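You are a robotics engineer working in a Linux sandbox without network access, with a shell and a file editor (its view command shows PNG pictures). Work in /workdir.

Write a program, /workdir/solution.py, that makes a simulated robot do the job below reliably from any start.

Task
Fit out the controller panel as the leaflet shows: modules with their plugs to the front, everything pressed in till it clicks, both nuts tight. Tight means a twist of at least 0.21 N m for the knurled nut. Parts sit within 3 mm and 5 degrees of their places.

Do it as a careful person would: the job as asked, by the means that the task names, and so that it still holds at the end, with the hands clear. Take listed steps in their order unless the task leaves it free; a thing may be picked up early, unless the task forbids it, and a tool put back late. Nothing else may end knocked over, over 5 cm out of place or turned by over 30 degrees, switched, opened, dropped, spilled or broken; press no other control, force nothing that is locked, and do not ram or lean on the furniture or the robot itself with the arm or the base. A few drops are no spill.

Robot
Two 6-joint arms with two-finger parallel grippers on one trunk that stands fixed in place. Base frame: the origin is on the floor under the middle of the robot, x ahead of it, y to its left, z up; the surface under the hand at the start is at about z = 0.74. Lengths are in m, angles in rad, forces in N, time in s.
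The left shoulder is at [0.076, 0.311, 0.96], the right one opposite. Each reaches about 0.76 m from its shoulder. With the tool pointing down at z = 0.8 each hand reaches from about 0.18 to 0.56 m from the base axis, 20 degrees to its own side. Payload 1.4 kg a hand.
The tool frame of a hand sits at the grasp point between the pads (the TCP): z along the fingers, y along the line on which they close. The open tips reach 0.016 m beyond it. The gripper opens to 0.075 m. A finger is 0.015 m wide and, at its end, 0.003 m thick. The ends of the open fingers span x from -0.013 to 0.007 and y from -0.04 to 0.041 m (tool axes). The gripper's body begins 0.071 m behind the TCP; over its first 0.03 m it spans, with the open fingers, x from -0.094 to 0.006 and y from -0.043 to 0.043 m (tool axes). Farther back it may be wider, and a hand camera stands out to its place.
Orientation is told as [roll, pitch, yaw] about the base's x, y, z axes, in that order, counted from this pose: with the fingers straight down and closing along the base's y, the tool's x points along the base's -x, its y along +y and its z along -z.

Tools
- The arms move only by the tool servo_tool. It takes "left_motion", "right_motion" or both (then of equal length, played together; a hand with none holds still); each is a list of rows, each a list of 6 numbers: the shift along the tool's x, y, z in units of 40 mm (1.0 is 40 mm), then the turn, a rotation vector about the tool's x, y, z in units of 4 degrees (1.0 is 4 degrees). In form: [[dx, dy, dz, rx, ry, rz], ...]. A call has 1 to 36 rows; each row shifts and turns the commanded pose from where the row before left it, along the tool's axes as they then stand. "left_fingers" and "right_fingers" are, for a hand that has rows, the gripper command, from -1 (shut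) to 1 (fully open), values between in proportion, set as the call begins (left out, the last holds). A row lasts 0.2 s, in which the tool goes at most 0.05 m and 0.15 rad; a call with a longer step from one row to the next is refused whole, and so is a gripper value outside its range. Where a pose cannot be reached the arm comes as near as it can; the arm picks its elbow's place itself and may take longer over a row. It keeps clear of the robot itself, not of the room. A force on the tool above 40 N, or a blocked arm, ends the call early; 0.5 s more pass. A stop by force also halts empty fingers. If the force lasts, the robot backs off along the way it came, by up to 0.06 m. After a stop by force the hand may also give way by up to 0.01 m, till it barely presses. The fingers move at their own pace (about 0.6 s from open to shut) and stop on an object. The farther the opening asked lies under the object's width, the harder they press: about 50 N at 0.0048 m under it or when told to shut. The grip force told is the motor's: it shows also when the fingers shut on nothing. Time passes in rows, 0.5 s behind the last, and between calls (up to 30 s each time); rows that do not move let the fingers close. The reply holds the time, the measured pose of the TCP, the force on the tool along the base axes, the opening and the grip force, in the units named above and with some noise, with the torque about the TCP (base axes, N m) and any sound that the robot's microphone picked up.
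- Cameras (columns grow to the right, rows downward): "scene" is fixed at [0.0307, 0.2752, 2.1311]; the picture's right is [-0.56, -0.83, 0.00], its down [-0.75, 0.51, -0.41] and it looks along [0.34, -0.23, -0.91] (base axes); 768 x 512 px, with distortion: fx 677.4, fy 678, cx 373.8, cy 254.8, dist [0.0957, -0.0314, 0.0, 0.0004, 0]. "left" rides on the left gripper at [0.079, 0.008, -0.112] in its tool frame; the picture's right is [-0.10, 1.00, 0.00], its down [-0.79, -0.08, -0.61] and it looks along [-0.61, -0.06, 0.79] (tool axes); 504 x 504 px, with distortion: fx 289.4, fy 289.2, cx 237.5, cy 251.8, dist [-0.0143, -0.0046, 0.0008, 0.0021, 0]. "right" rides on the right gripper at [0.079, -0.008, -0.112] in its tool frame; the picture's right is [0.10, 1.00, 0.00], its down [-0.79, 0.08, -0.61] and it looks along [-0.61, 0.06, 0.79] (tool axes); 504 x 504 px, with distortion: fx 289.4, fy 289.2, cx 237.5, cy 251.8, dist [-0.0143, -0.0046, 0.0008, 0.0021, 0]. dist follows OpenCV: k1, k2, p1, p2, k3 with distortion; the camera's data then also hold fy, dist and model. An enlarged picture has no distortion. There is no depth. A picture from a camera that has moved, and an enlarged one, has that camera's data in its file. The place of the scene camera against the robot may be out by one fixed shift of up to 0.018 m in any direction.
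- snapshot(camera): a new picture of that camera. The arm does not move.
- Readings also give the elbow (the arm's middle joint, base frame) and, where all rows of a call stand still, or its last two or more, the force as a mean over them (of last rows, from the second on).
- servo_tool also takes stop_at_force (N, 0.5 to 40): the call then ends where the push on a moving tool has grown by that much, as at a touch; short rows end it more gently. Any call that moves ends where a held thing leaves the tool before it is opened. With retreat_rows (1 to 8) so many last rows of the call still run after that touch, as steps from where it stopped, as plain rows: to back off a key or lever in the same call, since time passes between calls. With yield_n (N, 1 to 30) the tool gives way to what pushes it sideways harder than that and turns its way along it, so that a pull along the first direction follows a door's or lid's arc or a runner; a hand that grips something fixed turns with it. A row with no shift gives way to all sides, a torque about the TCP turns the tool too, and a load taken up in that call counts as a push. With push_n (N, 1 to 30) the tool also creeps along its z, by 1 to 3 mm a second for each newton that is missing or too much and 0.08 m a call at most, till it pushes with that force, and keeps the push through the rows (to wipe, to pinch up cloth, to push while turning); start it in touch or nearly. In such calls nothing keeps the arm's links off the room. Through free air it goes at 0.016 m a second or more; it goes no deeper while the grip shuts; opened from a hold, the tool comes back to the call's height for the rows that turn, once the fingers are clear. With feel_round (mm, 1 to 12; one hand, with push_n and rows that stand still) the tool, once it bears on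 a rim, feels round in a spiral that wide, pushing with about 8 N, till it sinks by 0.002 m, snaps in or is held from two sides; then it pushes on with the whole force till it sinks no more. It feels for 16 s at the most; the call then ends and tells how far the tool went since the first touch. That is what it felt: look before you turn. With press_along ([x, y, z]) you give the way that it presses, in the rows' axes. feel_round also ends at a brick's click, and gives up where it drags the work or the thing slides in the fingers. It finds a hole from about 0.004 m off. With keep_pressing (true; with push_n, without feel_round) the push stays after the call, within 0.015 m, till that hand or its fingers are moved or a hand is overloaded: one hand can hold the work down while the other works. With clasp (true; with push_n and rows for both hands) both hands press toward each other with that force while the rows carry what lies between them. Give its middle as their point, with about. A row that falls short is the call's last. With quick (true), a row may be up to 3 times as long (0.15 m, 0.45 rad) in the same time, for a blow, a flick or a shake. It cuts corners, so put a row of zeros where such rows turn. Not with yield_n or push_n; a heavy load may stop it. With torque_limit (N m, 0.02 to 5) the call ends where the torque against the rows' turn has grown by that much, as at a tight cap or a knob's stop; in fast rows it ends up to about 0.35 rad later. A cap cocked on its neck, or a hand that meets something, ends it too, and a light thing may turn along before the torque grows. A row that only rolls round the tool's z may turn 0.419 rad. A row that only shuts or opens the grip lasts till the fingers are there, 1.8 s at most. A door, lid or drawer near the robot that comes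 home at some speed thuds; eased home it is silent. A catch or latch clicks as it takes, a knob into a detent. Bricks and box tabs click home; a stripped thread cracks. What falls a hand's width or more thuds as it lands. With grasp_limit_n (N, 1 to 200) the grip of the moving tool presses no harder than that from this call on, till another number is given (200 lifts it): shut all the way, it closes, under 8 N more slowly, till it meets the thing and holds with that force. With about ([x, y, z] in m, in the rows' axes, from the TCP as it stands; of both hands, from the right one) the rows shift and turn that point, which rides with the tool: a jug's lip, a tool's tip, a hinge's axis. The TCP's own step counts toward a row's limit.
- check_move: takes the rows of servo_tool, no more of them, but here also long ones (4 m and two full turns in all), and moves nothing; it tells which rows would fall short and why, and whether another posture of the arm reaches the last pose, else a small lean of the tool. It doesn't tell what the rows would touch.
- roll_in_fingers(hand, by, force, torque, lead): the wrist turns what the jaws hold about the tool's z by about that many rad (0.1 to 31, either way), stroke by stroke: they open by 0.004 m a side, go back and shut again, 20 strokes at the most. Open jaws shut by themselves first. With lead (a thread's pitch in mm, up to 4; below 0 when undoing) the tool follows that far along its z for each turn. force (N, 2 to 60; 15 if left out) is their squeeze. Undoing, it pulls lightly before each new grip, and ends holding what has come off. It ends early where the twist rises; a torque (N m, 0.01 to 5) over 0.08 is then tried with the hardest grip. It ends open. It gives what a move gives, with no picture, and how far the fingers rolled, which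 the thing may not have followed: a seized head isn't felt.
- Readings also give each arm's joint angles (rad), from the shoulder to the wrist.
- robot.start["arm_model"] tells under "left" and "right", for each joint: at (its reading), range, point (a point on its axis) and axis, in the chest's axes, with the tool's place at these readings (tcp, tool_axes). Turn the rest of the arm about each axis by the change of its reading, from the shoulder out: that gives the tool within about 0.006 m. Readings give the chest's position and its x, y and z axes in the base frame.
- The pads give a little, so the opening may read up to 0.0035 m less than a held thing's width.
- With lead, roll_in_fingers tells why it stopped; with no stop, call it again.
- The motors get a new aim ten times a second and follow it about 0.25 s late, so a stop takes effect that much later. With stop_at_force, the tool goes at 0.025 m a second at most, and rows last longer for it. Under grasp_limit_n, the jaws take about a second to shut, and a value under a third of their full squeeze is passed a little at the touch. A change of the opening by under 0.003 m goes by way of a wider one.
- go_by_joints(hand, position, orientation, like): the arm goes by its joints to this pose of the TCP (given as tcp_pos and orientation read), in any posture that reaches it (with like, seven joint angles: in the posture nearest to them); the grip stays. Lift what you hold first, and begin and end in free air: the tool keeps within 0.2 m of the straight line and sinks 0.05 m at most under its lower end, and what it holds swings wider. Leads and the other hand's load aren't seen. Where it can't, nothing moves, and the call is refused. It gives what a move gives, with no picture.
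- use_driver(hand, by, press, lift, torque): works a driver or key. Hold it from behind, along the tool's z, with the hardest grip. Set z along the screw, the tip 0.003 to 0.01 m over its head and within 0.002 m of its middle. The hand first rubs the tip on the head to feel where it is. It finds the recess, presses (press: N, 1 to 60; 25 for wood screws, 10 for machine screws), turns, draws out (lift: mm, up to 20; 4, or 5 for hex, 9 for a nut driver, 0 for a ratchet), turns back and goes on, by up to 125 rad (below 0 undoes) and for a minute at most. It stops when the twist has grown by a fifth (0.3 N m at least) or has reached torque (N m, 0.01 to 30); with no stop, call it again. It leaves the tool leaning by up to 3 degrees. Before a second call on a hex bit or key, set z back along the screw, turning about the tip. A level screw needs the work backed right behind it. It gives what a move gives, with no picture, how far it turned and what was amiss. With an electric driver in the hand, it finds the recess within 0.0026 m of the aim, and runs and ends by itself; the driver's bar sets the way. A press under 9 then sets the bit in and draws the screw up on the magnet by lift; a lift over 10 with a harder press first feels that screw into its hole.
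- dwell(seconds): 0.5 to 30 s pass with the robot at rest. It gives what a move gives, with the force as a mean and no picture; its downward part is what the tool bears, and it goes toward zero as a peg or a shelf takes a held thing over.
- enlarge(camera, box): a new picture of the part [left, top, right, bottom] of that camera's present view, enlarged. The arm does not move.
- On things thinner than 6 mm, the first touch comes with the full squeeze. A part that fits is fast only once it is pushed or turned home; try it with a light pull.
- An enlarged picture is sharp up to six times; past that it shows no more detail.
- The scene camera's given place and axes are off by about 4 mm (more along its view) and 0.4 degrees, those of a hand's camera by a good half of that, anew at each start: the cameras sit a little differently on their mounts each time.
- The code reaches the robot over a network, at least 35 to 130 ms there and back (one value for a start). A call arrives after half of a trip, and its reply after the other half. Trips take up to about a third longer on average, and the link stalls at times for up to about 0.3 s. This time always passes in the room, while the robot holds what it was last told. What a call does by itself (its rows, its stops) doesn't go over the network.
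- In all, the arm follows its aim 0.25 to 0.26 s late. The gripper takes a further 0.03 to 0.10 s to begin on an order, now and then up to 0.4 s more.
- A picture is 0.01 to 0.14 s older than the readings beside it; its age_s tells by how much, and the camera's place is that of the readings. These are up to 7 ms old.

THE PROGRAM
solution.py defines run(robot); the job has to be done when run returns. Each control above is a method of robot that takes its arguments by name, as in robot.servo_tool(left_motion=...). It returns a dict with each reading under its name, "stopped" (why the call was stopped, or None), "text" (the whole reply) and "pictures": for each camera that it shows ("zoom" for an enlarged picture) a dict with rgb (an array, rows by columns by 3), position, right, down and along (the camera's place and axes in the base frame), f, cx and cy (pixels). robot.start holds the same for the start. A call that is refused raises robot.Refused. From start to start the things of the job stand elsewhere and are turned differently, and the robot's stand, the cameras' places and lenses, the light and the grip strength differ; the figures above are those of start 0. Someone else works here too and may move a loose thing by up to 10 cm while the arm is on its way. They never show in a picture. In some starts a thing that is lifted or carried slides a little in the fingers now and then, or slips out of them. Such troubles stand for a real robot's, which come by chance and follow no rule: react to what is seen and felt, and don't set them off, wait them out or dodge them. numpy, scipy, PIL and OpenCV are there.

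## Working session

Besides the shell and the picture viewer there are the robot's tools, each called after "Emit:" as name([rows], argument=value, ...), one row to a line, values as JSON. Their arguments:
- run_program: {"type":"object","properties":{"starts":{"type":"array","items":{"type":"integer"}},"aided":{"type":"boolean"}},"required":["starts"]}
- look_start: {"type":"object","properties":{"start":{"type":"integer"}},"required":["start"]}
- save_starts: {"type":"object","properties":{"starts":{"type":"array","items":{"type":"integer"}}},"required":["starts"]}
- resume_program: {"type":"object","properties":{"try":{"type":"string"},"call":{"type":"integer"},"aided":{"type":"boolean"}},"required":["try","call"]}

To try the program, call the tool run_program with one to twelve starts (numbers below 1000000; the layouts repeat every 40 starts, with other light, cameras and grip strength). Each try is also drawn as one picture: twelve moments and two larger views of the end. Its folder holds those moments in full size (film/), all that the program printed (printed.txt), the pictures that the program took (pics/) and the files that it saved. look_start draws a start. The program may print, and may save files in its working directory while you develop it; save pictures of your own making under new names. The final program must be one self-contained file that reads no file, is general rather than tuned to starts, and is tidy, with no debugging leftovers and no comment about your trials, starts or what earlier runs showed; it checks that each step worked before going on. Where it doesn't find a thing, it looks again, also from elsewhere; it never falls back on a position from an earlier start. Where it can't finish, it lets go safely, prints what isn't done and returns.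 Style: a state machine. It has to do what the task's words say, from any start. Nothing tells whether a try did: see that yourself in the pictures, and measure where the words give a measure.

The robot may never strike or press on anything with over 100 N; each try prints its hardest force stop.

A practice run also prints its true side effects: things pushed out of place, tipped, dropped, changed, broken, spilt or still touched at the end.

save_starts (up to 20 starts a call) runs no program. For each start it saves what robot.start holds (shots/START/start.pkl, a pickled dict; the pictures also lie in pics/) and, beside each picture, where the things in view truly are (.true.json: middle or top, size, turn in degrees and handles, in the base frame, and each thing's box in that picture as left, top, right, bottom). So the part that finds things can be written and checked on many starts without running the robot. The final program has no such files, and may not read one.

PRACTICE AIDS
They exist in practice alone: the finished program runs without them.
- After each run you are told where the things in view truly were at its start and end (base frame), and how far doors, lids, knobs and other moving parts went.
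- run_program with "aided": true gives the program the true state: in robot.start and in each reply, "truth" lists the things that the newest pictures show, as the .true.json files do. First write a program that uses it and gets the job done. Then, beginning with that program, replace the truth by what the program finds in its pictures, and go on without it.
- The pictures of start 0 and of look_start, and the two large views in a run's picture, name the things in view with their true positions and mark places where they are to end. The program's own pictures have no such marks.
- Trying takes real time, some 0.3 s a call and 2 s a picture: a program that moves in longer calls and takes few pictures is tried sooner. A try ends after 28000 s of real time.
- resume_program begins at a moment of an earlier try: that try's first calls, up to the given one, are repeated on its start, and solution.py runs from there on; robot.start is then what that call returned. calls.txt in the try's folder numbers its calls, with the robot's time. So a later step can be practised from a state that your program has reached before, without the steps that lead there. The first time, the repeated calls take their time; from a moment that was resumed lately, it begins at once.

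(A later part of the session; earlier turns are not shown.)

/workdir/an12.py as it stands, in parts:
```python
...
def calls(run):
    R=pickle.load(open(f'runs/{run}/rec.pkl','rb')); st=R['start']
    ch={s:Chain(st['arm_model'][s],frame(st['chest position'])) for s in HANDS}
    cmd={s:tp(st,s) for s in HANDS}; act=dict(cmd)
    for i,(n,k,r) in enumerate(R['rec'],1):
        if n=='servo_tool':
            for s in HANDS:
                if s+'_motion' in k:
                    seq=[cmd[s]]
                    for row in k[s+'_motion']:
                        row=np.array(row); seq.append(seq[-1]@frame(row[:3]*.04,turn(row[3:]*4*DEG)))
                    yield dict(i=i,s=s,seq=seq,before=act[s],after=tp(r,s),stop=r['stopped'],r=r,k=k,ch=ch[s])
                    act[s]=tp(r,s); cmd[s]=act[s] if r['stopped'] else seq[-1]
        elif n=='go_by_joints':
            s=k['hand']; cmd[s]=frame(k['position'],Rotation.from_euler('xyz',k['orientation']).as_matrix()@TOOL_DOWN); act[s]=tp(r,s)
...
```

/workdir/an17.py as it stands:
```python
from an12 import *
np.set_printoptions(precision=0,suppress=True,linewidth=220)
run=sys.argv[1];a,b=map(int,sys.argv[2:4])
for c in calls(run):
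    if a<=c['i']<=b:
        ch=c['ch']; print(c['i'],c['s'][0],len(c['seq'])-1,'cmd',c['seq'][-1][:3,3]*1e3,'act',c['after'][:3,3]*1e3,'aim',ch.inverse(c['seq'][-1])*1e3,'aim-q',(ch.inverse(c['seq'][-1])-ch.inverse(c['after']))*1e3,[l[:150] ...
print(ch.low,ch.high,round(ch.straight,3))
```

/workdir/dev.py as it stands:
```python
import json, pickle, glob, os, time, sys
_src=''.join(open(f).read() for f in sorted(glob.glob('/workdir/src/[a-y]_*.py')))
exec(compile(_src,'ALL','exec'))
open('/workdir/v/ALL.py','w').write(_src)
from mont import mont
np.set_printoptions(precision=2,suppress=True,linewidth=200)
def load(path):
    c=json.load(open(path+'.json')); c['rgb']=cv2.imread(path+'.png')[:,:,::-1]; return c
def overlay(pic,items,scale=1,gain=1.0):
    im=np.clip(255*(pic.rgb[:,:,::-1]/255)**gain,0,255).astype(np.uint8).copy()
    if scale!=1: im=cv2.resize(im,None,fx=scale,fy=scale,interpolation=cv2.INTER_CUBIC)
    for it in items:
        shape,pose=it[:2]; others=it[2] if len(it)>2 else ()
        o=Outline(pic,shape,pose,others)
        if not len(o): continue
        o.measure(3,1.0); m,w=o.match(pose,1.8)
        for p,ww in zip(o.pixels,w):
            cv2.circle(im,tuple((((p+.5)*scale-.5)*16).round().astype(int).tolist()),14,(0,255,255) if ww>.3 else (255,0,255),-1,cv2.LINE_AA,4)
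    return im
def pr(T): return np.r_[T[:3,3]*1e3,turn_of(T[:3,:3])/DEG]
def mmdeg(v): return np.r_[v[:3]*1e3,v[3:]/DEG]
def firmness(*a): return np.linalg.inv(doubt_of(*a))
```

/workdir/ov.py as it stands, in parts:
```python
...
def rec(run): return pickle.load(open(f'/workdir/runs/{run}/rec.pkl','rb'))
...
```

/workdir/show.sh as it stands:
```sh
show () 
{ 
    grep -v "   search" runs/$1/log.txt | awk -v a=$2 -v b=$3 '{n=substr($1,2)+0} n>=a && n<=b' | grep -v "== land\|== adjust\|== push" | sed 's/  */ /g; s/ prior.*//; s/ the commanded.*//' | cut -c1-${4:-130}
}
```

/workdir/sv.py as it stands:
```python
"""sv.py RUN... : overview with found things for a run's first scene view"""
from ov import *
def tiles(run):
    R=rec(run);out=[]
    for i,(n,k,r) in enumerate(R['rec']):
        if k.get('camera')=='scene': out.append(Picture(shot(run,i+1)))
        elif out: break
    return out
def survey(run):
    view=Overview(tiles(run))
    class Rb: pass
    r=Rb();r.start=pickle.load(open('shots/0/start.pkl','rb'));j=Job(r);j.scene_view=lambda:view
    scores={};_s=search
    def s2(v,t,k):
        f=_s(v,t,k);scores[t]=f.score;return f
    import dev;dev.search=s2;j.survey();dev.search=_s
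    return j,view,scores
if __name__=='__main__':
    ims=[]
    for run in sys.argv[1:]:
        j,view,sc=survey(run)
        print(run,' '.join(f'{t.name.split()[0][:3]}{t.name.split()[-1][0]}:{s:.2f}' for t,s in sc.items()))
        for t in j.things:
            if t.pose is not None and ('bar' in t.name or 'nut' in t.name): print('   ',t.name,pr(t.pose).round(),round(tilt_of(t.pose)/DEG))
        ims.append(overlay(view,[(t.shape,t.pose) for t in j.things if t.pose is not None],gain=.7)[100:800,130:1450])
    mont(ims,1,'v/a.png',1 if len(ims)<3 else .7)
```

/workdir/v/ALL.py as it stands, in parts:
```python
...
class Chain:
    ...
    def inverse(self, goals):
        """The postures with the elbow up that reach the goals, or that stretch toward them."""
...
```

```bash
cd /workdir && cat > an18.py <<'EOF'
from an12 import *
np.set_printoptions(precision=0,suppress=True,linewidth=220)
for run in sorted(glob.glob(f'runs/{sys.argv[1]}*')):
    hist={'left':[],'right':[]}
    for c in calls(run[5:]):
        ch=c['ch']; d=(ch.inverse(c['seq'][-1])-ch.inverse(c['after']))*1e3
        if len(c['seq'])>14: hist[c['s']].append((c['i'],int(np.abs(d).max())))
    for s,h in hist.items():
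        bad=[f'{i}:{v}' for i,v in h if v>60]
        if bad: print(run[9:],s,len(h),' '.join(bad)[:400])
EOF
python an18.py 013
```

```text
start0 left 110 223:114 225:3195 227:973 229:615 873:142 977:150 994:98 1178:76 1298:1126
start0 right 85 515:142 523:141 817:129 825:139 1471:61
start11 left 71 44:133 81:147 96:144 356:70 421:65 483:157
start11 right 39 23:77 168:130 209:136 231:151 337:82 343:71 349:90 539:140 653:330
start13 left 136 76:153 132:170 140:141 160:556 164:125 625:168 643:167 655:149 661:163 677:148 683:150 689:140 695:146 701:146 707:144 713:154 719:141
start13 right 78 202:132 208:124 270:182 278:152 286:148 749:152 755:151 761:137 767:167 773:143 779:151 797:151 803:154 811:144 817:140 823:153 850:133 856:129 866:141 872:143 878:126 884:141 938:128 961:106 1094:266 1107:303 1109:263 1111:328 1115:248 1119:270 1137:162 1229:180 1238:236 1251:167
start14 left 69 427:116 435:121 443:133 471:144 479:147 487:138 866:61 882:61 884:67 915:61
start14 right 60 210:163 218:160 226:135 617:128 638:124 716:1008
start2 left 114 56:121 64:114 72:110 100:138 108:143 116:128 249:113 257:108 265:125 293:140 301:172 309:137 699:76 702:76 705:72 711:65 714:61 730:63 736:62 745:67
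start3 left 68 322:140 608:145 865:1129
start3 right 76 280:171 295:135 630:142 651:118 678:155
start5 left 115 71:154 753:66 757:65 769:62 772:61 793:61 805:92 814:63 829:72
start5 right 37 138:124 144:128 198:146 489:351 503:65 513:75 519:69 555:103 561:192
start7 left 65 491:177
start7 right 77 275:146 552:136
start8 left 127 71:119 99:125 173:160 298:143 473:64 544:112 547:61 548:180 551:112 559:2589 576:1219 587:2598 589:1298 590:1304 591:1303 592:1335 593:293 602:1589
start9 left 67 49:139 98:787 177:136 797:95
start9 right 28 221:121 560:200 562:176 582:221 584:111 593:280 615:223 624:116 631:139 734:151 738:193 750:194 785:344 796:149
```

```bash
cd /workdir && python an17.py 013_start9 549 566 | cut -c1-330; . ./show.sh;  show 013_start9 549 566 170 | grep -v "== carry\|== approach\|== choose\|== plan"; python an17.py 013_start13 1044 1062 | cut -c1-330;  show 013_start13 1044 1062 170 | grep -v "== carry\|== approach\|== choose\|== plan"
```

```text
549 r 5 cmd [524. -92. 825.] act [520. -94. 815.] aim [ 425.  946. 1051.  868. 1678.  373.] aim-q [  1. -15.  -8.  -3.   1.   0.] []
551 r 18 cmd [ 662. -282.  790.] act [ 665. -281.  804.] aim [-139. 1175.  961.  433.  726. -904.] aim-q [ -5.  32.  -8.  -3. -12.  -6.] []
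553 r 4 cmd [ 663. -283.  771.] act [ 661. -281.  779.] aim [-144. 1224.  941.  412.  714. -914.] aim-q [ -5.  32. -29.   1. -11.  -7.] []
555 r 5 cmd [ 664. -281.  755.] act [ 661. -281.  761.] aim [-137. 1259.  934.  381.  728. -909.] aim-q [  0.  31. -36.   5.   1.  -4.] []
556 r 2 cmd [ 652. -282.  737.] act [ 659. -281.  757.] aim [-137. 1278.  945.  407.  747. -905.] aim-q [  0.  39. -16.  19.  20.   3.] []
557 r 4 cmd [ 652. -282.  737.] act [ 663. -283.  758.] aim [-137. 1278.  945.  407.  747. -905.] aim-q [ 0. 35. -7. 29.  8.  5.] []
558 r 2 cmd [ 652. -282.  737.] act [ 664. -283.  759.] aim [-137. 1278.  945.  407.  747. -905.] aim-q [-0. 36. -5. 27.  7.  6.] ["right hand out of reach, approached as far as the arm can: row 1 (row 1: the arm can't take that pose from this posture; short by 0.0 m and 0.07 rad)"]
559 r 5 cmd [ 666. -284.  791.] act [ 660. -282.  785.] aim [-137. 1189.  921.  458.  747. -908.] aim-q [  -0.   53. -153.  143.    9.    4.] []
560 r 19 cmd [ 460. -278.  907.] act [ 451. -279.  893.] aim [  53.  640. 1258. 1178. 1569.   -5.] aim-q [   1.   94. -201.  170.    4.   10.] []
562 r 16 cmd [ 680. -264.  777.] act [ 676. -262.  789.] aim [ -92. 1235.  894.  356.  820. -706.] aim-q [  -5.   97. -177.  147.   -5.   -2.] []
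564 r 3 cmd [ 676. -272.  755.] act [ 672. -267.  766.] aim [ -99. 1262.  916.  321.  850. -685.] aim-q [  -4.   85. -170.  155.   18.   15.] []
566 r 6 cmd [ 677. -264.  754.] act [ 674. -265.  764.] aim [ -84. 1275.  892.  333.  855. -680.] aim-q [   6.   84. -171.  156.   18.   11.] []
[-3. -2.  0. -2.  0. -2.] [3. 2. 3. 2. 3. 2.] 0.24
[549 797s] == check red fuse
[550 797s] fit#227 panel 0.97/513 d [-0.1 1.7 0.3 0.2 -0.1 0.1]
[550 797s] fit#228 red fuse 1.00/72 d [ 0.5 0.1 -0.5 -0.3 -0.6 -0. ]
[550 797s] off seat [ 0.5 0.1 -0.5 -0.3 -0.6 -0. ]
[550 797s] == fitted red fuse
[550 797s] right lean 55 from 56 to 90 tip [ 3. 0. -2.] skew 30 seat dz 8 cost 5.3
[552 802s] fit#229 steel bar 0.99/150 d [-1.1 -0.8 1.6 0.5 -0.6 0.4]
[552 802s] == pick steel bar
[554 803s] fit#230 steel bar 0.93/184 d [ 0.6 -0.1 1. -0.1 0.2 -0.1]
[558 810s] >> servo_tool None right hand out of reach, approached as far as the arm can: row 1 (row 1: the arm can't take that pose from this posture; short by 0.0 m and 
[559 811s] == look_around steel bar
[561 816s] fit#231 panel 0.90/307 d [-1. -0.5 0.2 0. -0. 0.1]
[561 816s] steel bar [ 687. -292. 745. -6. 1. 49.]
[561 816s] right lean 55 from 49 to 90 tip [29. 0. 1.] skew 0 seat dz 0 cost 6.5
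[563 821s] fit#232 steel bar 0.92/112 d [-4.3 -1.2 1.3 1.1 2. -0.7]
[563 821s] == pick steel bar
[565 822s] fit#233 steel bar 0.93/119 d [ 1.7 0.8 1.1 -0.1 -0.2 0. ]
1044 r 5 cmd [529. -84. 831.] act [523. -86. 817.] aim [ 448.  850. 1218.  685. 1727.  406.] aim-q [ -5. -20. -19.   9.  -9.  -5.] []
1046 r 19 cmd [ 668. -276.  795.] act [ 669. -274.  805.] aim [ -129.  1260.   751.   628.   706. -1028.] aim-q [ -7.  35. -28.   8. -20.  -8.] []
1048 r 4 cmd [ 667. -278.  774.] act [ 666. -277.  782.] aim [ -137.  1328.   692.   650.   689. -1041.] aim-q [ -6.  46. -62.  35. -16.  -7.] []
1050 r 5 cmd [ 671. -276.  755.] act [ 667. -274.  762.] aim [ -127.  1368.   686.   597.   712. -1021.] aim-q [ -1.  48. -71.  23.   0.   6.] []
1051 r 2 cmd [ 662. -277.  739.] act [ 667. -275.  758.] aim [ -127.  1385.   695.   612.   733. -1024.] aim-q [ -2.  51. -45.  30.  14.   3.] []
1052 r 4 cmd [ 662. -277.  739.] act [ 666. -276.  758.] aim [ -127.  1385.   695.   612.   733. -1024.] aim-q [ -1.  51. -45.  27.  13.   7.] []
1053 r 2 cmd [ 662. -277.  739.] act [ 663. -274.  758.] aim [ -127.  1385.   695.   612.   733. -1024.] aim-q [  1.  52. -49.  17.  33.   4.] []
1054 r 5 cmd [ 668. -275.  798.] act [ 660. -275.  784.] aim [ -130.  1283.   687.   690.   698. -1024.] aim-q [ -0.   6. -63.  37.  -4.   1.] []
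1055 r 19 cmd [ 470. -279.  918.] act [ 469. -277.  911.] aim [  62.  609. 1261. 1141. 1598.   10.] aim-q [ -3.  -4. -22.  18.   3.  -1.] []
1057 r 16 cmd [ 673. -271.  801.] act [ 673. -268.  812.] aim [ -84. 1149.  935.  435.  886. -797.] aim-q [ -8.  37. -28.   9. -19. -10.] []
1059 r 4 cmd [ 672. -268.  775.] act [ 672. -268.  784.] aim [ -71. 1171.  995.  332.  938. -714.] aim-q [ -1.  29. -26.  11.   0.   4.] []
1061 r 6 cmd [ 670. -271.  753.] act [ 668. -269.  763.] aim [ -75. 1213.  997.  304.  936. -739.] aim-q [ -4.  38. -40.  14.  -2.  -7.] []
1062 r 2 cmd [ 659. -272.  736.] act [ 668. -270.  762.] aim [ -75. 1230. 1007.  327.  950. -741.] aim-q [ -1.  53. -30.  38.  14.  -8.] []
[-3. -2.  0. -2.  0. -2.] [3. 2. 3. 2. 3. 2.] 0.241
[1044 1585s] == check red fuse
[1045 1585s] fit#580 panel 0.94/538 d [-0. 0.4 0.1 -0. -0.1 0. ]
[1045 1585s] fit#581 red fuse 1.00/72 d [ 1. 0.2 -1. 0.1 -0.4 -0.3]
[1045 1585s] off seat [ 1. 0.2 -1. 0.1 -0.4 -0.3]
[1045 1585s] == fitted red fuse
[1045 1585s] right lean 55 from 63 to 90 tip [ 3. 0. -2.] skew 30 seat dz 8 cost 6.1
[1047 1590s] fit#582 steel bar 0.96/127 d [-0.8 -2.9 -1.4 0.7 0.5 0.4]
[1047 1590s] == pick steel bar
[1049 1592s] fit#583 steel bar 0.89/187 d [ 0.5 0. 0.3 -0.2 0.3 -0.3]
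[1054 1598s] == look_around steel bar
[1056 1603s] fit#584 panel 0.78/353 d [ 0.3 -0.6 4.4 0.2 -0.2 0. ]
[1056 1603s] steel bar [ 655. -265. 747. -10. -3. 52.]
[1056 1603s] right lean 50 from 52 to 90 tip [1. 0. 2.] skew 0 seat dz 0 cost 4.2
[1058 1610s] fit#585 steel bar 0.79/96 d [-1. -1.4 -6.8 -0.7 2.2 -3.7]
[1058 1610s] == pick steel bar
[1060 1612s] fit#586 steel bar 0.93/204 d [-3. -2. 2.2 0.8 3.3 0.3]
```

```bash
cd /workdir && cat > an19.py <<'EOF'
from an12 import *
np.set_printoptions(precision=0,suppress=True,linewidth=220)
for run in sorted(glob.glob(f'runs/{sys.argv[1]}*')):
    if not os.path.exists(run+'/rec.pkl'): continue
    for c in calls(run[5:]):
        t=[l for l in c['r']['text'].split('\n') if not l.startswith(('t:','left_','right_','chest','left j','right j','stops so','stopped in','heard'))]
        if t: print(run[5:],c['i'],c['s'][0],len(c['seq'])-1,'q',c['ch'].inverse(c['after'])*1e3,'aim',c['ch'].inverse(c['seq'][-1])*1e3,t[0].replace('out of reach, approached as far as the arm can','OOR').replace("the arm can't take that pose from this posture","CANT")[:170])
EOF
python an19.py 01 | head -50
```

```text
013_start0 225 l 33 q [ 498.  210. 2725. -520. 1771.  323.] aim [-2688.  1086.  1473.   888.  1336. -2872.] left hand OOR: row 8 (row 8: the arm would meet the robot's body; short by 0.022 m and 0.0 rad)
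013_start0 227 l 26 q [ 482. 1192.  325.  909. 1746.  323.] aim [ 491.  942. 1298.  273. 1775.  314.] left hand OOR: row 9 (row 9: the arm is stretched; short by 0.039 m and 0.017 rad)
013_start0 229 l 16 q [ 481. 1187.  293.  915. 1745.  323.] aim [ 479.  952.  908.  633. 1751.  316.] left hand OOR: row 1 (row 1: the arm is stretched; short by 0.029 m and 0.017 rad)
013_start0 231 l 2 q [ 480. 1151.  292.  904. 1743.  323.] aim [ 480. 1167.  284.  917. 1736.  325.] left hand OOR: row 1 (row 1: the arm is stretched; short by 0.042 m and 0.052 rad)
013_start13 1092 r 2 q [ -66. 1267.  878.  252. 1015. -615.] aim [ -70. 1313.  849.  302.  996. -609.] right hand OOR: row 1 (row 1: CANT; short by 0.0 m and 0.07 rad)
013_start8 587 l 25 q [  297.   927.  1086.  1038.  1380. -1177.] aim [ 322.  944. 1073. 1053. 1868. 1422.] left hand OOR: row 1 (row 1: CANT; short by 0.0 m and 0.052 rad)
013_start8 589 l 36 q [  326.  1025.   909.  1318.  1404. -2030.] aim [ 304.  877. 1143.  913. 1439. -731.] left hand OOR: row 7 (row 7: joint 6 at its end (1 is at the shoulder); short by 0.002 m and 0.105 rad)
013_start9 558 r 2 q [-137. 1242.  949.  380.  740. -911.] aim [-137. 1278.  945.  407.  747. -905.] right hand OOR: row 1 (row 1: CANT; short by 0.0 m and 0.07 rad)
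```

```bash
cd /workdir && for s in 0 2 3 5 7 8 9 11 13 14; do echo start $s; . ./show.sh; show 013_start$s 1 9999 150 | awk '/== plan steel bar/{f=1} /== (plan|choose) brass nut/{f=0} f' | grep -E "from .* to|opening|steel bar \[|NONE|stand" | cut -c1-110; done; python - <<'EOF'
import pickle
for s,rng in ((9,range(555,560)),(13,range(1050,1055)),(13,range(1061,1066)),(13,range(1089,1094))):
    R=pickle.load(open(f'/workdir/runs/013_start{s}/rec.pkl','rb'))['rec']
    print(s,[(i,R[i-1][1].get('right_fingers'),round(R[i-1][2].get('right_opening',0)*1e3,1)) for i in rng])
EOF
python ov.py 013_start9 230 231 232 013_start13 583 584 586 s.6 n3
```

```text
start 0
[1148 1832s] right lean 55 from 62 to 90 tip [ 3. 0. -2.] skew 30 seat dz 8 cost 6.1
[1158 1846s] opening 21.2 hold vs plan [ 2.7 0.5 4.9 0.2 -1.4 -0.4]
start 2
[540 786s] right lean 55 from 63 to 90 tip [2. 0. 1.] skew 30 seat dz 0 cost 7.8
[548 797s] opening 21.1 hold vs plan [0.5 0.1 2.4 0.5 1. 0.1]
start 3
[752 1127s] right lean 45 from -35 to 90 tip [-0. 0. -2.] skew 45 seat dz 8 cost 6.1
[761 1138s] opening 21.4 hold vs plan [-1. -0. 6.3 -0.3 0.1 0.8]
start 5
[476 739s] right lean 50 from 63 to 90 tip [ 3. 0. -5.] skew 30 seat dz 8 cost 5.5
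[488 755s] opening 21.3 hold vs plan [ 0.5 -0.1 4. -0.8 0.1 0.7]
[566 893s] NONE
[572 902s] NONE
[578 912s] NONE
[582 918s] NONE
[589 929s] NONE
[595 938s] NONE
[602 951s] right lean 55 from -42 to 90 tip [-30. 0. -2.] skew 45 seat dz 8 cost 10.5
[608 965s] steel bar [ 600. -245. 748. 31. 31. 85.]
[608 965s] NONE
[608 965s] NONE
[608 965s] NONE
start 7
[712 1109s] right lean 55 from 60 to 90 tip [-2. 0. 1.] skew 30 seat dz 0 cost 7.2
[721 1122s] opening 21.4 hold vs plan [-1.5 0.3 6.7 1.9 -1.8 -0.2]
start 8
[451 658s] right lean 55 from 53 to 90 tip [-2. 0. 1.] skew 30 seat dz 0 cost 6.2
[459 669s] opening 20.9 hold vs plan [ 0.9 0.4 2.5 -0.5 -2.2 1.4]
start 9
[550 797s] right lean 55 from 56 to 90 tip [ 3. 0. -2.] skew 30 seat dz 8 cost 5.3
[561 816s] steel bar [ 687. -292. 745. -6. 1. 49.]
[561 816s] right lean 55 from 49 to 90 tip [29. 0. 1.] skew 0 seat dz 0 cost 6.5
[572 830s] opening 21.4 hold vs plan [ 2.8 -0.3 10.4 -2.6 0.2 -0.5]
[572 830s] NONE
[579 842s] right lean 55 from 48 to 90 tip [30. 0. -2.] skew 0 seat dz 8 cost 5.0
[583 850s] steel bar [ 678. -293. 745. -6. -1. 53.]
[583 850s] right lean 50 from 39 to 90 tip [1. 0. 2.] skew 15 seat dz 0 cost 6.7
[592 863s] opening 21.4 hold vs plan [2.6 0. 5.4 0. 0. 0. ]
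start 11
[642 1034s] right lean 55 from 59 to 90 tip [ 3. 0. -2.] skew 30 seat dz 8 cost 4.5
[652 1047s] opening 21.2 hold vs plan [ 2.6 0.1 7.6 0.6 -1.2 0.1]
[664 1058s] steel bar [ 641. -206. 744. -0. 0. 89.]
[664 1058s] steel bar [ 641. -206. 744. -0. 0. 89.]
[664 1058s] right lean 55 from 74 to 90 tip [ 3. 0. -2.] skew 15 seat dz 8 cost 3.5
[666 1068s] right lean 55 from 74 to 90 tip [2. 0. 1.] skew 15 seat dz 0 cost 5.3
[675 1078s] opening 21.0 hold vs plan [ 2.9 0.1 -0.2 -0.2 0.4 1.5]
start 13
[1045 1585s] right lean 55 from 63 to 90 tip [ 3. 0. -2.] skew 30 seat dz 8 cost 6.1
[1056 1603s] steel bar [ 655. -265. 747. -10. -3. 52.]
[1056 1603s] right lean 50 from 52 to 90 tip [1. 0. 2.] skew 0 seat dz 0 cost 4.2
[1065 1618s] opening 21.3 hold vs plan [1.4 0. 1.7 0. 0. 0. ]
[1071 1628s] NONE
[1078 1642s] right lean 50 from 49 to 90 tip [1. 0. 2.] skew 0 seat dz 0 cost 4.2
[1082 1650s] steel bar [ 677. -264. 747. 27. 19. 52.]
[1082 1650s] right lean 55 from 52 to 90 tip [2. 0. 1.] skew 0 seat dz 0 cost 4.3
[1084 1658s] right lean 50 from 40 to 90 tip [1. 0. 2.] skew 15 seat dz 0 cost 5.8
[1095 1674s] steel bar [ 690. -274. 745. 22. -59. -127.]
[1095 1674s] NONE
[1106 1682s] steel bar [ 681. -273. 747. 32. 11. 42.]
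[1106 1682s] steel bar [ 681. -273. 747. 32. 11. 42.]
[1106 1682s] right lean 45 from 43 to 90 tip [-0. 0. 1.] skew 0 seat dz 0 cost 4.8
[1110 1695s] steel bar [ 686. -273. 742. 6. -18. -137.]
[1110 1695s] right lean 45 from 42 to 90 tip [ 0. -0. 1.] skew 0 seat dz 0 cost 4.8
start 14
[778 1263s] right lean 55 from 55 to 90 tip [2. 0. 1.] skew 30 seat dz 0 cost 6.8
[786 1274s] opening 21.1 hold vs plan [ 0.2 -0. 2.8 0.3 1.8 0.4]
9 [(555, None, 53.0), (556, None, 53.0), (557, -1.0, 32.5), (558, 0.2533333333333334, 47.7), (559, None, 47.7)]
13 [(1050, None, 52.9), (1051, None, 52.9), (1052, -1.0, 32.7), (1053, 0.2533333333333334, 46.4), (1054, None, 46.7)]
13 [(1061, None, 39.7), (1062, None, 39.7), (1063, -1.0, 21.3), (1064, None, 21.3), (1065, None, 0.0)]
13 [(1089, None, 43.5), (1090, None, 43.5), (1091, -1.0, 7.6), (1092, 0.01333333333333342, 37.5), (1093, None, 37.5)]
```

View /workdir/v/a.png

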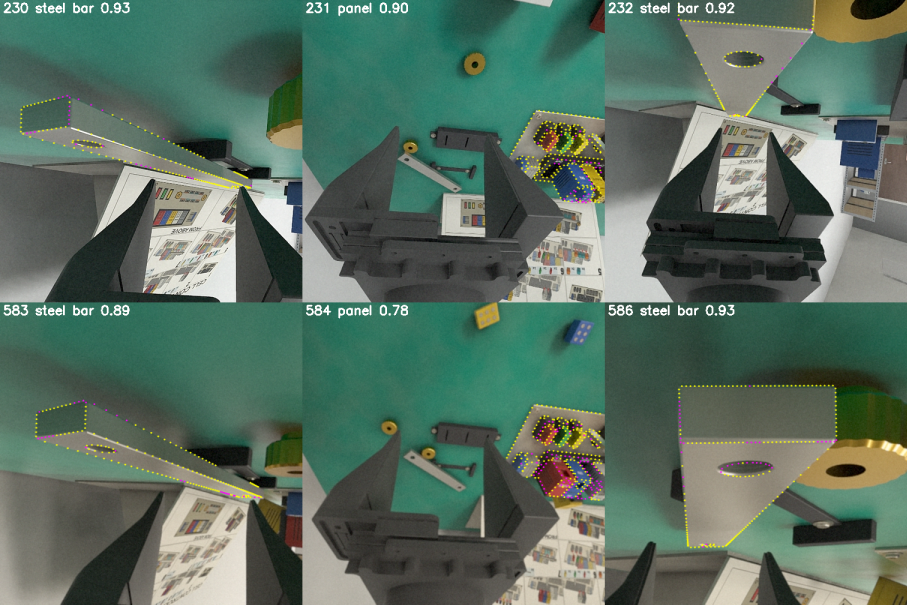

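```bash
cd /workdir && cat src/f_find.py; python - <<'EOF'
from dev import *
from ov import rec
for s in (0,2,3,5,7,8,9,11,13,14):
    R=rec(f'013_start{s}'); L=[l for l in R['looks'] if l['name']=='steel bar' and l['pics'][0][0]>30][:3]
    print(s,[pr(l['guess']).round(1)[2:5] for l in L[:2]],[pr(l['pose']).round(1)[2:5] for l in L[:2]])
EOF
```

```text
# ---------------------------------------------------------------- searching the table

WORK_AREA = np.array([[0.17, -0.62], [0.92, 0.62]])
MAT_HUE = 165.0
HUES = {"red": (1, 15), "orange": (26, 10), "yellow": (49, 14), "green": (128, 20), "teal": (186, 11),
        "blue": (221, 20), "mat": (MAT_HUE, 12)}
TINTS = ["dark", "pale", *HUES]


def tints(rgb, mat_hue=MAT_HUE, mat_level=110.0):
    """How much each pixel looks like each tint, judged against the mat's hue and brightness."""
    hue, vivid, value = np.moveaxis(cv2.cvtColor(np.asarray(rgb, np.float32), cv2.COLOR_RGB2HSV), -1, 0)
    hue = hue - (mat_hue - MAT_HUE) * ramp(np.abs(hue - mat_hue), 60, 30)
    level = value / mat_level
    vivid = ramp(vivid, 0.3, 0.45) * ramp(level, 0.15, 0.3)
    maps = [(1 - vivid) * ramp(level, 0.95, 0.65), (1 - vivid) * ramp(level, 0.5, 0.75)]
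    maps += [vivid / (1 + (wrapped(hue - middle, 360) / width) ** 6) for middle, width in HUES.values()]
    return np.array(maps, np.float32)


@functools.lru_cache(maxsize=None)
def tint_of(colour):
    return int(tints([[colour]]).argmax())


class Overview(Picture):
    """Pictures taken from one spot, redrawn as one view straight down on the work area."""

    def __init__(self, pictures, pixel=0.8 * MM):
        eye = pictures[0].eye
        columns, rows = ((WORK_AREA[1] - WORK_AREA[0]) / pixel).astype(int)[::-1]
        cy, cx = (WORK_AREA[1] - eye[:2]) / pixel
        super().__init__({"rgb": np.zeros((rows, columns, 3)), "position": eye, "right": (0, -1, 0), "down": (-1, 0, 0),
                          "along": (0, 0, -1), "f": (eye[2] - TABLE_Z) / pixel, "cx": cx, "cy": cy})
        self.cell = 2 * pixel
        grid = np.mgrid[:rows, :columns].transpose(1, 2, 0)
        points = np.dstack([WORK_AREA[1] - grid * pixel, np.full((rows, columns), TABLE_Z)]).astype(np.float32)
        shown = np.zeros((rows, columns), bool)
        for picture in pictures:
            pixels = picture.project(points)
            inside = picture.inside(pixels, 1)
            colours = picture.sample(pixels[inside])
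            both = shown[inside]
            self.rgb[inside] = colours * (self.rgb[inside][both].mean() / colours[both].mean() if both.any() else 1)
            shown |= inside
        small = cv2.resize(self.rgb, (columns // 2, rows // 2), interpolation=cv2.INTER_AREA)
        hue, vivid, value = np.moveaxis(cv2.cvtColor(small, cv2.COLOR_RGB2HSV), -1, 0)
        mat = (vivid > 0.4) & (np.abs(hue - MAT_HUE) < 22) & (value > 20)
        if not mat.any():
            mat = value > 0
        near = cv2.GaussianBlur(np.dstack([value * mat, mat]).astype(np.float32), (0, 0), 30)
        level = (near[..., 0] + 0.02 * np.median(value[mat])) / (near[..., 1] + 0.02)
        self.tints = tints(small, np.median(hue[mat]), level) * shown[:rows // 2 * 2:2, :columns // 2 * 2:2]

    def lightness(self, shape, pose):
        """How bright the top of a shape's first solid is."""
        corners = apply(pose, shape.solids[0][2])
        top = corners[np.argsort(-corners[:, 2])[:4]]
        points = (top.mean(0) + np.linspace(0.3, 0.85, 4)[:, None, None] * (top - top.mean(0))).reshape(-1, 3)
        return np.median(self.sample(self.project(points)).mean(1))

    def cells(self, points):
        """Where the points lie in the maps of the tints."""
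        return self.project(points) / 2 - 0.25

    def point_at(self, cell, height):
        ray = self.rays(2 * np.asarray(cell, float) + 0.5)[0]
        return self.eye + ray * (TABLE_Z + height - self.eye[2]) / ray[2]

    def draw(self, bodies, corner=(0, 0), size=None):
        """The tint that the shapes would show in each cell, or -1."""
        drawing = np.full(self.tints.shape[1:] if size is None else size[::-1], -1, np.int8)
        solids = [(apply(pose, solid[2]), paint) for shape, pose in bodies
                  for solid, paint in zip(shape.solids, shape.paints) if paint is not None]
        for points, paint in sorted(solids, key=lambda solid: solid[0][:, 2].max()):
            hull = cv2.convexHull(np.round((self.cells(points).clip(-2000, 2000) - corner) * 8).astype(np.int32))
            cv2.fillConvexPoly(drawing, hull, tint_of(paint), cv2.LINE_8, 3)
        return drawing


def resting_poses(thing):
    """The ways in which a thing can lie on the table, as poses around the spot under its first solid."""
    attitudes = [((0, 0, 0), thing.kind.period if thing.loose else 2 * np.pi)]
    if thing.loose and thing.kind is BAR:
        attitudes += [((30 * DEG, 0, 0), 2 * np.pi)]
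    elif thing.loose and thing.kind.foot:
        attitudes += [((np.pi / 2, 0, 0), 2 * np.pi), ((0, np.pi / 2, 0), 2 * np.pi)]
    step = min(20 * DEG, 14 * MM / np.linalg.norm(thing.shape.corners[:, :2], axis=1).max())
    poses = []
    for rotvec, period in attitudes:
        middle = turn(rotvec) @ thing.shape.solids[0][2].mean(0)
        lying = frame(-np.r_[middle[:2], (thing.shape.corners @ turn(rotvec).T)[:, 2].min()], turn(rotvec))
        poses += [yawed(yaw) @ lying for yaw in np.linspace(0, period, max(1, round(period / step)), endpoint=False)]
    return poses


def likely_poses(view, thing, known):
    """Blob by blob, the poses at which the thing would best explain the colours that no known thing explains."""
    shape = thing.shape
    explained = view.draw([(other.shape, other.pose) for other in known])
    free = {tint: view.tints[tint] * (1 - cv2.dilate((explained == tint).astype(np.uint8), np.ones((3, 3))))
            for tint in dict.fromkeys(tint_of(paint) for paint in shape.paints if paint is not None)}
    if thing.loose and TINTS.index("pale") in free:
        pale = free[TINTS.index("pale")]
        sheets = cv2.morphologyEx(np.uint8(ndimage.binary_fill_holes(pale > 0.4)), cv2.MORPH_OPEN, np.ones((40, 40)))
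        pale *= 1 - cv2.dilate(sheets, np.ones((7, 7)))
    width = np.median(np.ptp(shape.solids[0][2], axis=0)) / view.cell
    main = next(iter(free.values()))
    blobs = cv2.GaussianBlur(main, (0, 0), 0.3 * width) - cv2.GaussianBlur(main, (0, 0), 0.8 * width)
    peaks = np.argwhere((blobs == ndimage.maximum_filter(blobs, int(width))) & (blobs > 0.06))
    border = int(4 * np.ptp(shape.corners, axis=0).max() / view.cell) + 20
    free = {tint: np.pad(values, border) for tint, values in free.items()}
    for peak in sorted(peaks, key=lambda peak: -blobs[tuple(peak)])[:16]:
        found = []
        for resting in resting_poses(thing):
            height = apply(resting, shape.solids[0][2])[:, 2].mean()
            spot = view.point_at(peak[::-1], height)
            pose = frame((*spot[:2], TABLE_Z)) @ resting
            cells = view.cells(apply(pose, shape.corners))
            corner, size = cells.min(0).astype(int) - 4, np.ptp(cells, axis=0).astype(int) + 10
            leeway = size.max() // 2 - 4
            if size.max() + leeway > border:
                continue
            (left, top), (right, bottom) = corner - leeway + border, corner + size + leeway + border
            stamp = view.draw([(shape, pose)], corner, size)
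            ring = cv2.dilate((stamp >= 0).astype(np.uint8), np.ones((7, 7))) > (stamp >= 0)
            score = sum(cv2.matchTemplate(values[top:bottom, left:right],
                                          np.float32((stamp == tint) / (stamp >= 0).sum() - 0.8 * ring / ring.sum()),
                                          cv2.TM_CCORR) for tint, values in free.items())
            _, fill, _, slide = cv2.minMaxLoc(score)
            found.append((fill, frame(view.point_at(peak[::-1] + slide - leeway, height) - spot) @ pose))
        yield [entry for entry in sorted(found, key=lambda entry: -entry[0])[:4] if entry[0] > 0.25]


def support(thing, pose, known):
    """How far a resting pose has to be lifted onto what lies under it, the doubt about it then, and its odds."""
    if not thing.loose:
        return 0.0, doubt_of((8, 8, 0.3), (0.2, 0.2, 6)), 1.0
    if thing.kind is BAR:
        return 5 * MM * (tilt_of(pose) < 0.1), doubt_of((10, 8, 5), (10, 3, 6), pose[:3, :3]), 1.0
    middle = apply(pose, thing.shape.corners.mean(0))
    for other in known:
        top = other.shape.top_under(apply(inv(other.pose), middle))
        if not other.loose and top > 0:
            if other.name == f"{thing.kind.name} rack" and tilt_of(pose) < 0.1:
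                return top - thing.kind.foot * MM, doubt_of((8, 8, 0.5), (0.7, 0.7, 8)), 1.0
            return top, doubt_of((8, 8, 5), (12, 12, 12)), 0.87
    return 0.0, doubt_of((8, 8, 0.5), (0.7, 0.7, 12)), 1.0


def search(view, thing, known):
    """Looks for a thing all over a view; gives the best fit, with its score lowered where colours don't fit."""
    others = [(other.shape, other.pose, -0.5 * MM) for other in known]
    best = Fit(None)
    for poses in likely_poses(view, thing, known):
        for fill, pose in poses:
            height, doubt, odds = support(thing, pose, known)
            ray = view.eye - pose[:3, 3]
            pose = frame(ray * height / ray[2]) @ pose
            fit = fit_pose([view], thing.shape, pose, doubt, others, (7, 4, 3))
            fit.score *= odds * min(1.0, 0.4 + fill) * (0.8 + 0.2 * fill)
            best = fit if fit.score > best.score else best
        if best.score > 0.85:
            break
    return best
0 [array([745.1,  -1.5,  -1.5]), array([745.5,  -1.6,  -1.8])] [array([745.1,  -1.6,  -1.7]), array([745.6,  -1.6,  -1.6])]
2 [array([744.2,  -2. ,  -3.5]), array([745.1,  -1.6,  -3.2])] [array([745.9,  -1.7,  -3.3]), array([745.7,  -1.2,  -2. ])]
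3 [array([744.3,  -1.8,  -1.3]), array([744.7,  -1.2,  -0.8])] [array([744.7,  -1.2,  -0.7]), array([745.2,  -1.3,  -0.9])]
5 [array([745.7,  -1.1,  -0.8]), array([744.8,  -1.6,  -1.7])] [array([747.2,  -1.4,  -2.3]), array([743.6,  -1.4,  -1.6])]
7 [array([748.1,  18.9, -18.4]), array([747.4,  19.3, -18. ])] [array([746.9,  19.2, -18.2]), array([748. ,  20.5, -17.5])]
8 [array([744.8,   1.3,  -2.2]), array([745.7,   1.6,  -2.1])] [array([744.7,   1.5,  -1.7]), array([746. ,   1. ,  -1.8])]
9 [array([744.6,  -1.3,  -0.7]), array([746.2,  -1.4,  -1.5])] [array([746.3,  -1.4,  -1.5]), array([747.2,  -1.3,  -1.3])]
11 [array([744.8,  -1.3,  -0.8]), array([745.9,  -1.3,  -1.2])] [array([745.9,  -0.9,  -1.4]), array([746.5,  -1.1,  -1.5])]
13 [array([745.2,  -2.4,  -1.9]), array([745.3,  -1.7,  -2.3])] [array([743.8,  -1.5,  -2.1]), array([745.6,  -1.6,  -1.9])]
14 [array([744.4,  -2.8,  -3.9]), array([745.9,  -2.1,  -2.6])] [array([745.4,  -2.3,  -2.5]), array([747. ,  -1.8,  -1.8])]
```

```bash
cd /workdir && python seq.py '(relay|fuse)' 013 | grep -v -E "^start|^ +pick@[0-9]+ \([LR][0-9]+ to -?[0-9]+ seat dz [0-9]\) hov (\. )+PUSH@[0-9]+ SNAP [lr][0-9]+/[0-9.]+N off\[[^]]*\] fitted *$" | cut -c1-330; python seq.py '(relay|fuse)' 013 | grep -c fitted;  python seq.py 'plug' 013 | grep -v -E "^start|blk|^ +pick@[0-9]+ \([LR][0-9]+ to -?[0-9]+ seat dz [0-9]\) hov (\. )+PUSH@[0-9]+ SNAP [lr][0-9]+/[0-9.]+N off\[[^]]*\] fitted *$" | cut -c1-300
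```

```text
   pick@850 (L39 to -90 seat dz 0) hov . PUSH@862 l39/19.6N off[-0.1 0.3 1.8 -0.1 6.7 0.7] 
    PRESS@868 l20/20.6N l21/20.6N off[-1.8 -0.5 2.7 -0. 12.1 -1. ] 
   pick@899 (L34 to -90 seat dz 0) hov . PUSH@911 l34/19.6N off[-0.3 1.5 6.5 7.3 -0.8 -0.2] 
   pick@939 (R51 to 90 seat dz 0) hov . . PUSH@953 r51/14.6N off[-0.9 -12.4 -1.8 -8.1 0.4 0.8] 
   pick@962 SNAP (L37 to -90 seat dz 0) hov . PUSH@974 l37/19.6N l37/19.6N off[1.4 3.9 -3.6 10.9 0.2 -1.5] 
    PRESS@982 !F40 
    PRESS@989 l23/20.6N l21/20.6N off[1.4 3.9 -3.6 10.9 0.2 -1.5] look_around@997 find 
   pick@1012 set_down look_around@1028 
   pick@1033 set_down 
   pick@390 (L40 to -90 seat dz 0) hov . PUSH@403 l40/19.6N off[-4. -0.9 -0.5 -0.3 0.4 -0.6] look_around@409 find 
   pick@593 (L35 to -0 seat dz 0) hov . PUSH@605 l35/16.3N SNAP l35/16.3N off[0.3 0.2 -0.3 0.1 -0.1 0.2] fitted
   pick@615 (R51 to 90 seat dz 0) hov . PUSH@627 r52/12.5N SNAP r52/12.5N off[-0.2 -0.2 0.9 0.6 -2.1 0.2] fitted 
   pick@636 (R44 to 90 seat dz 0) hov . PUSH@648 r45/14.3N SNAP r44/14.3N off[-0.3 0.5 -0.1 -0.7 -0.7 -1.2] fitted
   pick@661 (R61 to -0 seat dz 0) hov . . PUSH@675 r60/10.7N r60/10.7N off[-0.6 -0.1 4.7 2. 3.3 1.5] 
    PRESS@683 SNAP l25/20.6N off[0.9 -0.4 0.1 -2.2 -1.3 -0.7] fitted
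   pick@356 (R45 to 89 seat dz 0) hov . PUSH@368 r46/13.6N off[-0.3 -4.2 -3.1 -5.4 -0.3 0.4] 
   pick@537 (R55 to 90 seat dz 0) hov . PUSH@549 r56/11.7N SNAP r55/11.7N off[-0.3 -0.2 0.1 0. 0.3 -0.2] fitted look_around@558 
   pick@562 look_around@564 look_around@568 find 
   pick@594 set_down !left look_around@613 
   pick@453 (R48 to 90 seat dz 0) hov . PUSH@466 r51/13.4N SNAP off[-0.4 0. 1.3 2. -1.2 -0.7] fitted
   pick@468 (L34 to 0 seat dz 0) hov . PUSH@480 l34/13.7N l33/13.7N off[0.9 0.1 1. 0.4 -1.6 0.1] 
    PRESS@488 SNAP l14/20.6N off[0.1 -0.2 0.1 -0.8 -1.1 -0.2] fitted
   pick@498 (R53 to 91 seat dz 0) hov . . . PUSH@514 !blk (R52 to 91 seat dz 0) hov . . back_off@526 hov . . PUSH@536 r52/12.5N SNAP r52/12.5N off[-0.6 1. -0.2 0.4 0.2 0.8] fitted 
   pick@921 (R50 to 90 seat dz 0) hov . . PUSH@935 r52/14.0N SNAP r51/14.0N off[-0.3 -0.1 -3.9 -0.3 0. 0.1] fitted 
   pick@944 (R42 to 90 seat dz 0) hov . . PUSH@958 r46/15.9N SNAP r46/15.9N off[-0.2 0.2 0.3 0.6 -0.1 -0.3] fitted
   pick@568 (R51 to -0 seat dz 0) hov . PUSH@580 !blk (R51 to -0 seat dz 0) hov . . PUSH@592 !blk (R52 to -0 seat dz 0) hov . . PUSH@604 !blk (R52 to -0 seat dz 0) hov . PUSH@614 r51/12.7N SNAP r50/12.7N off[0.6 0.2 0.8 2.3 -1.8 -1.5] fitted
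   pick@623 (R54 to 90 seat dz 0) hov . PUSH@635 r54/13.6N SNAP r54/13.6N off[-0.3 -0.1 -0.2 -0.4 0.1 0.3] fitted look_around@644 find look_around@661 look_around@665 look_around@669 look_around@673 look_around@677 look_around@681 look_around@685 GIVEUP
   pick@691 
69
   pick@642 (L50 to -0 seat dz 0) hov . back_off@655 hov . back_off@663 set_down 
   pick@800 (R46 to -0 seat dz 2) hov . . PUSH@814 r44/12.8N r43/12.8N . . PUSH@822 r43/12.8N r42/12.8N off[-5. -0.1 1.1 4.6 -1.3 1.1] 
   pick@832 (R44 to -0 seat dz 0) GIVEUP set_down
   pick@226 (L36 to 0 seat dz 0) hov . PUSH@238 l36/14.7N off[-0.4 0.2 0.1 0.4 -1. -0.1] 
    PRESS@244 l30/17.6N l29/17.6N off[0.2 0.2 0.1 0.5 -1.5 -0.1] 
    PRESS@252 l30/17.6N l29/17.6N off[0.5 0.2 -0.1 0.4 -1.7 0.7] 
    PRESS@260 l45/16.7N l45/16.7N off[1.3 0.7 -0.4 0.4 -1.1 0.9] fitted
   pick@270 (L36 to 0 seat dz 0) hov . PUSH@282 l35/14.9N off[0.3 0.3 -0.3 0.3 0.7 0.2] 
    PRESS@288 l51/16.1N l50/16.1N off[-0.9 -1.4 0.6 0.6 -0.9 -1.1] 
    PRESS@304 l50/16.2N l50/16.2N off[-1.6 -2.3 1.1 1.1 -1.1 -0.8] fitted
   pick@301 (L36 to -0 seat dz 0) hov . . . . PUSH@319 l35/15.3N l34/15.3N . . PUSH@327 SNAP l35/15.3N off[-1. -0.3 1.4 0.7 -2. 0.9] fitted
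   pick@513 (R45 to -0 seat dz 0) hov . back_off@525 hov . back_off@533 set_down 
   pick@544 (R42 to -1 seat dz 0) hov . back_off@556 hov . back_off@564 set_down 
   pick@575 (R41 to -0 seat dz 0) GIVEUP set_down
    PRESS@303 SNAP l60/13.0N off[0.1 2. 0.9 -0.2 -0.3 9.4] fitted
   pick@334 (L42 to 0 seat dz 0) hov . back_off@346 hov . back_off@354 set_down 
   pick@365 (L42 to 0 seat dz 0) hov . back_off@377 hov . back_off@385 set_down 
   pick@396 (L42 to 0 seat dz 0) hov . back_off@408 hov . back_off@416 set_down 
   pick@427 (L42 to 0 seat dz 0) hov . back_off@439 hov . back_off@447 set_down 
   pick@458 (L42 to 0 seat dz 0) GIVEUP set_down
   pick@475 (L46 to 0 seat dz 0) hov . back_off@487 hov . back_off@495 set_down 
   pick@506 (L45 to 0 seat dz 2) hov . back_off@518 hov . back_off@526 set_down 
   pick@537 (L46 to 0 seat dz 0) hov . back_off@549 hov . back_off@557 set_down 
   pick@568 (L46 to 0 seat dz 2) hov back_off@576 hov back_off@580 set_down 
   pick@591 (L46 to 0 seat dz 0) GIVEUP set_down
   pick@732 (R42 to 0 seat dz 0) hov . . PUSH@746 r41/13.8N r40/13.8N . PUSH@752 r40/13.8N r40/13.8N . PUSH@758 r40/13.8N r40/13.8N . PUSH@764 r40/13.8N r40/13.8N . PUSH@770 r41/13.8N r40/13.8N . PUSH@776 r42/13.8N r41/13.8N . back_off@782 hov . . . PUSH@794 r41/13.8N r41/13.8N . PUSH@800 r41/13.8N 
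   pick@835 (R41 to 0 seat dz 0) hov . PUSH@847 r42/13.9N r41/13.9N . PUSH@853 r40/13.9N r40/13.9N . . . PUSH@863 r40/13.9N r40/13.9N . PUSH@869 r42/13.9N r41/13.9N . PUSH@875 r40/13.9N r40/13.9N . PUSH@881 r40/13.9N r39/13.9N back_off@885 GIVEUP set_down
   pick@404 (L37 to -0 seat dz 0) hov . PUSH@416 l35/13.1N off[-0.8 0.1 0.6 0.1 0.9 -0.3] 
    PRESS@422 l31/15.7N l30/15.7N off[-0.4 0.7 0.9 -0.8 1. -1.6] 
    PRESS@430 l30/15.7N l29/15.7N off[-0.7 0.5 0.8 -1. 1.1 -1.6] 
    PRESS@438 l30/15.7N l29/15.7N off[-1. 0.3 0.9 -0.8 1.2 -1.9] fitted
   pick@448 (L36 to -0 seat dz 0) hov . PUSH@460 l35/13.3N off[-0.6 0.1 0.5 -0. -1. -0.5] 
    PRESS@466 l35/14.0N l34/14.0N off[0.6 0.2 0.3 -1. 0.6 -1.1] 
    PRESS@474 l35/14.0N l34/14.0N off[0.7 0.2 0.5 -1.2 0.1 -0.8] 
    PRESS@482 l35/14.1N l34/14.1N off[0.8 0.2 0.4 -1.2 -0.6 -0.7] fitted
```

```bash
cd /workdir && for s in 2 14; do grep -m1 -B30 "== calibrate" runs/013_start$s/log.txt | grep "search\|panel \[" | cut -c1-900 | sed 's/\[[0-9]* [0-9]*s\] *//; s/  */ /g' | tr '\n' ';' | cut -c1-1300; echo; done; python ov.py 013_start2 c4 c5 c6 013_start14 c4 c5 c6 s.6 n3; cat sv2.py
```

```text
search panel 0.87;search grey module 0.93;search white module 0.75;search yellow module 0.87;search blue module 0.88;search red module 0.83;search plug rack 0.74;search fuse rack 0.76;search steel bar 0.97;search orange relay 0.81;search teal relay 0.73;search teal relay 0.70;search orange relay 0.77;search yellow fuse 0.93;search green fuse 0.99;search red fuse 0.94;search grey plug 0.94;search white plug 0.52;search yellow plug 0.82;search blue plug 0.84;search red plug 0.94;search brass nut 0.89;search brass nut 0.88;search rest 0.65;panel [565. 48. 740. 0. 0. 0.] | plug rack [ 471. 343. 740. -0. -0. -180.] | fuse rack [ 558. -209.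 740. -0. -0. 0.] | rest [ 652. -217. 740. 0. -0. -180.] | grey module [568. 260. 740. 0. 0. 18.] | white module [735. 339. 740. -0. -0. 35.] | yellow module [572. 443. 740. -0. 0. -34.] | blue module [643. 324. 740. -0. 0. -9.] | red module [556. 350. 740. -0. 0. -10.] | grey plug [471. 304. 743. 0. 0. -0.] | white plug None | yellow plug [470. 418. 743. 0. 0. -0.] | blue plug [471. 342. 743. 0. 0. 0.] | red plug [471. 266. 743. 0. -0. 0.] | orange relay [ 479. -278. 740. 0. -0. 27.] | teal relay [ 491. -230. 740. 0. -0. 6.] | teal relay [ 363. -223. 740. 0. -0. 37.] | orange relay [ 378. -127. 740. -0. -0. 172.] | yellow fuse [ 558. -207. 743. 0. -

search panel 0.89;search grey module 0.85;search white module 0.96;search yellow module 0.94;search blue module 0.92;search red module 0.94;search plug rack 0.70;search fuse rack 0.74;search steel bar 0.97;search orange relay 0.77;search teal relay 0.80;search teal relay 0.72;search orange relay 0.71;search yellow fuse 0.98;search green fuse 0.97;search red fuse 0.93;search grey plug 0.95;search white plug 0.55;search yellow plug 0.89;search blue plug 0.88;search red plug 0.94;search brass nut 0.87;search brass nut 0.87;search rest 0.68;panel [575. 15. 740. 0. 0. -0.] | plug rack [484. 312. 740. -0. -0. -0.] | fuse rack [ 565. -241. 740. -0. -0. -0.] | rest [ 660. -250. 740. -0. -0. -0.] | grey module [551. 247. 740. -0. 0. -13.] | white module [780. 299. 740. -0. 0. 19.] | yellow module [655. 340. 740. -0. -0. 29.] | blue module [756. 212. 740. -0. -0. 4.] | red module [667. 222. 740. -0. 0. 16.] | grey plug [483. 273. 743. 0. 0. 3.] | white plug None | yellow plug [484. 387. 743. 0. 0. -1.] | blue plug [484. 311. 743. 0. 0. -1.] | red plug [483. 235. 743. 0. -0. -1.] | orange relay [ 436. -330. 740. -0. -0. 155.] | teal relay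 [ 490. -377. 740. 0. -0. 4.] | teal relay [ 383. -177. 740. -0. -0. 145.] | orange relay [403. -86. 740. -0. -0. 171.] | yellow fuse [ 565. -240. 743. -0.

"""survey against truth, on a run's first scene tiles"""
from sv import *
for run in sys.argv[1:]:
    n=int(run.split('start')[1]);j,view,sc=survey(run);sh=j.panel.pose[:3,3]-[.574,.030,.74]
    print(run,' '.join(f'{t.name.split()[0][:3]}{t.name.split()[-1][0]}:{s*100:.0f}' for t,s in sc.items()))
    o=''
    for t in j.things[1:]:
        if t.pose is None: o+=f' MISSING {t.name};'
        elif not t.loose or 'bar' in t.name: o+=f' {t.name} {((apply(t.pose,[0,0,.004])-sh)*1e3).round()} y{yaw_of(t.pose)/DEG:.0f} t{tilt_of(t.pose)/DEG:.0f};'
    print('    ',o)
```

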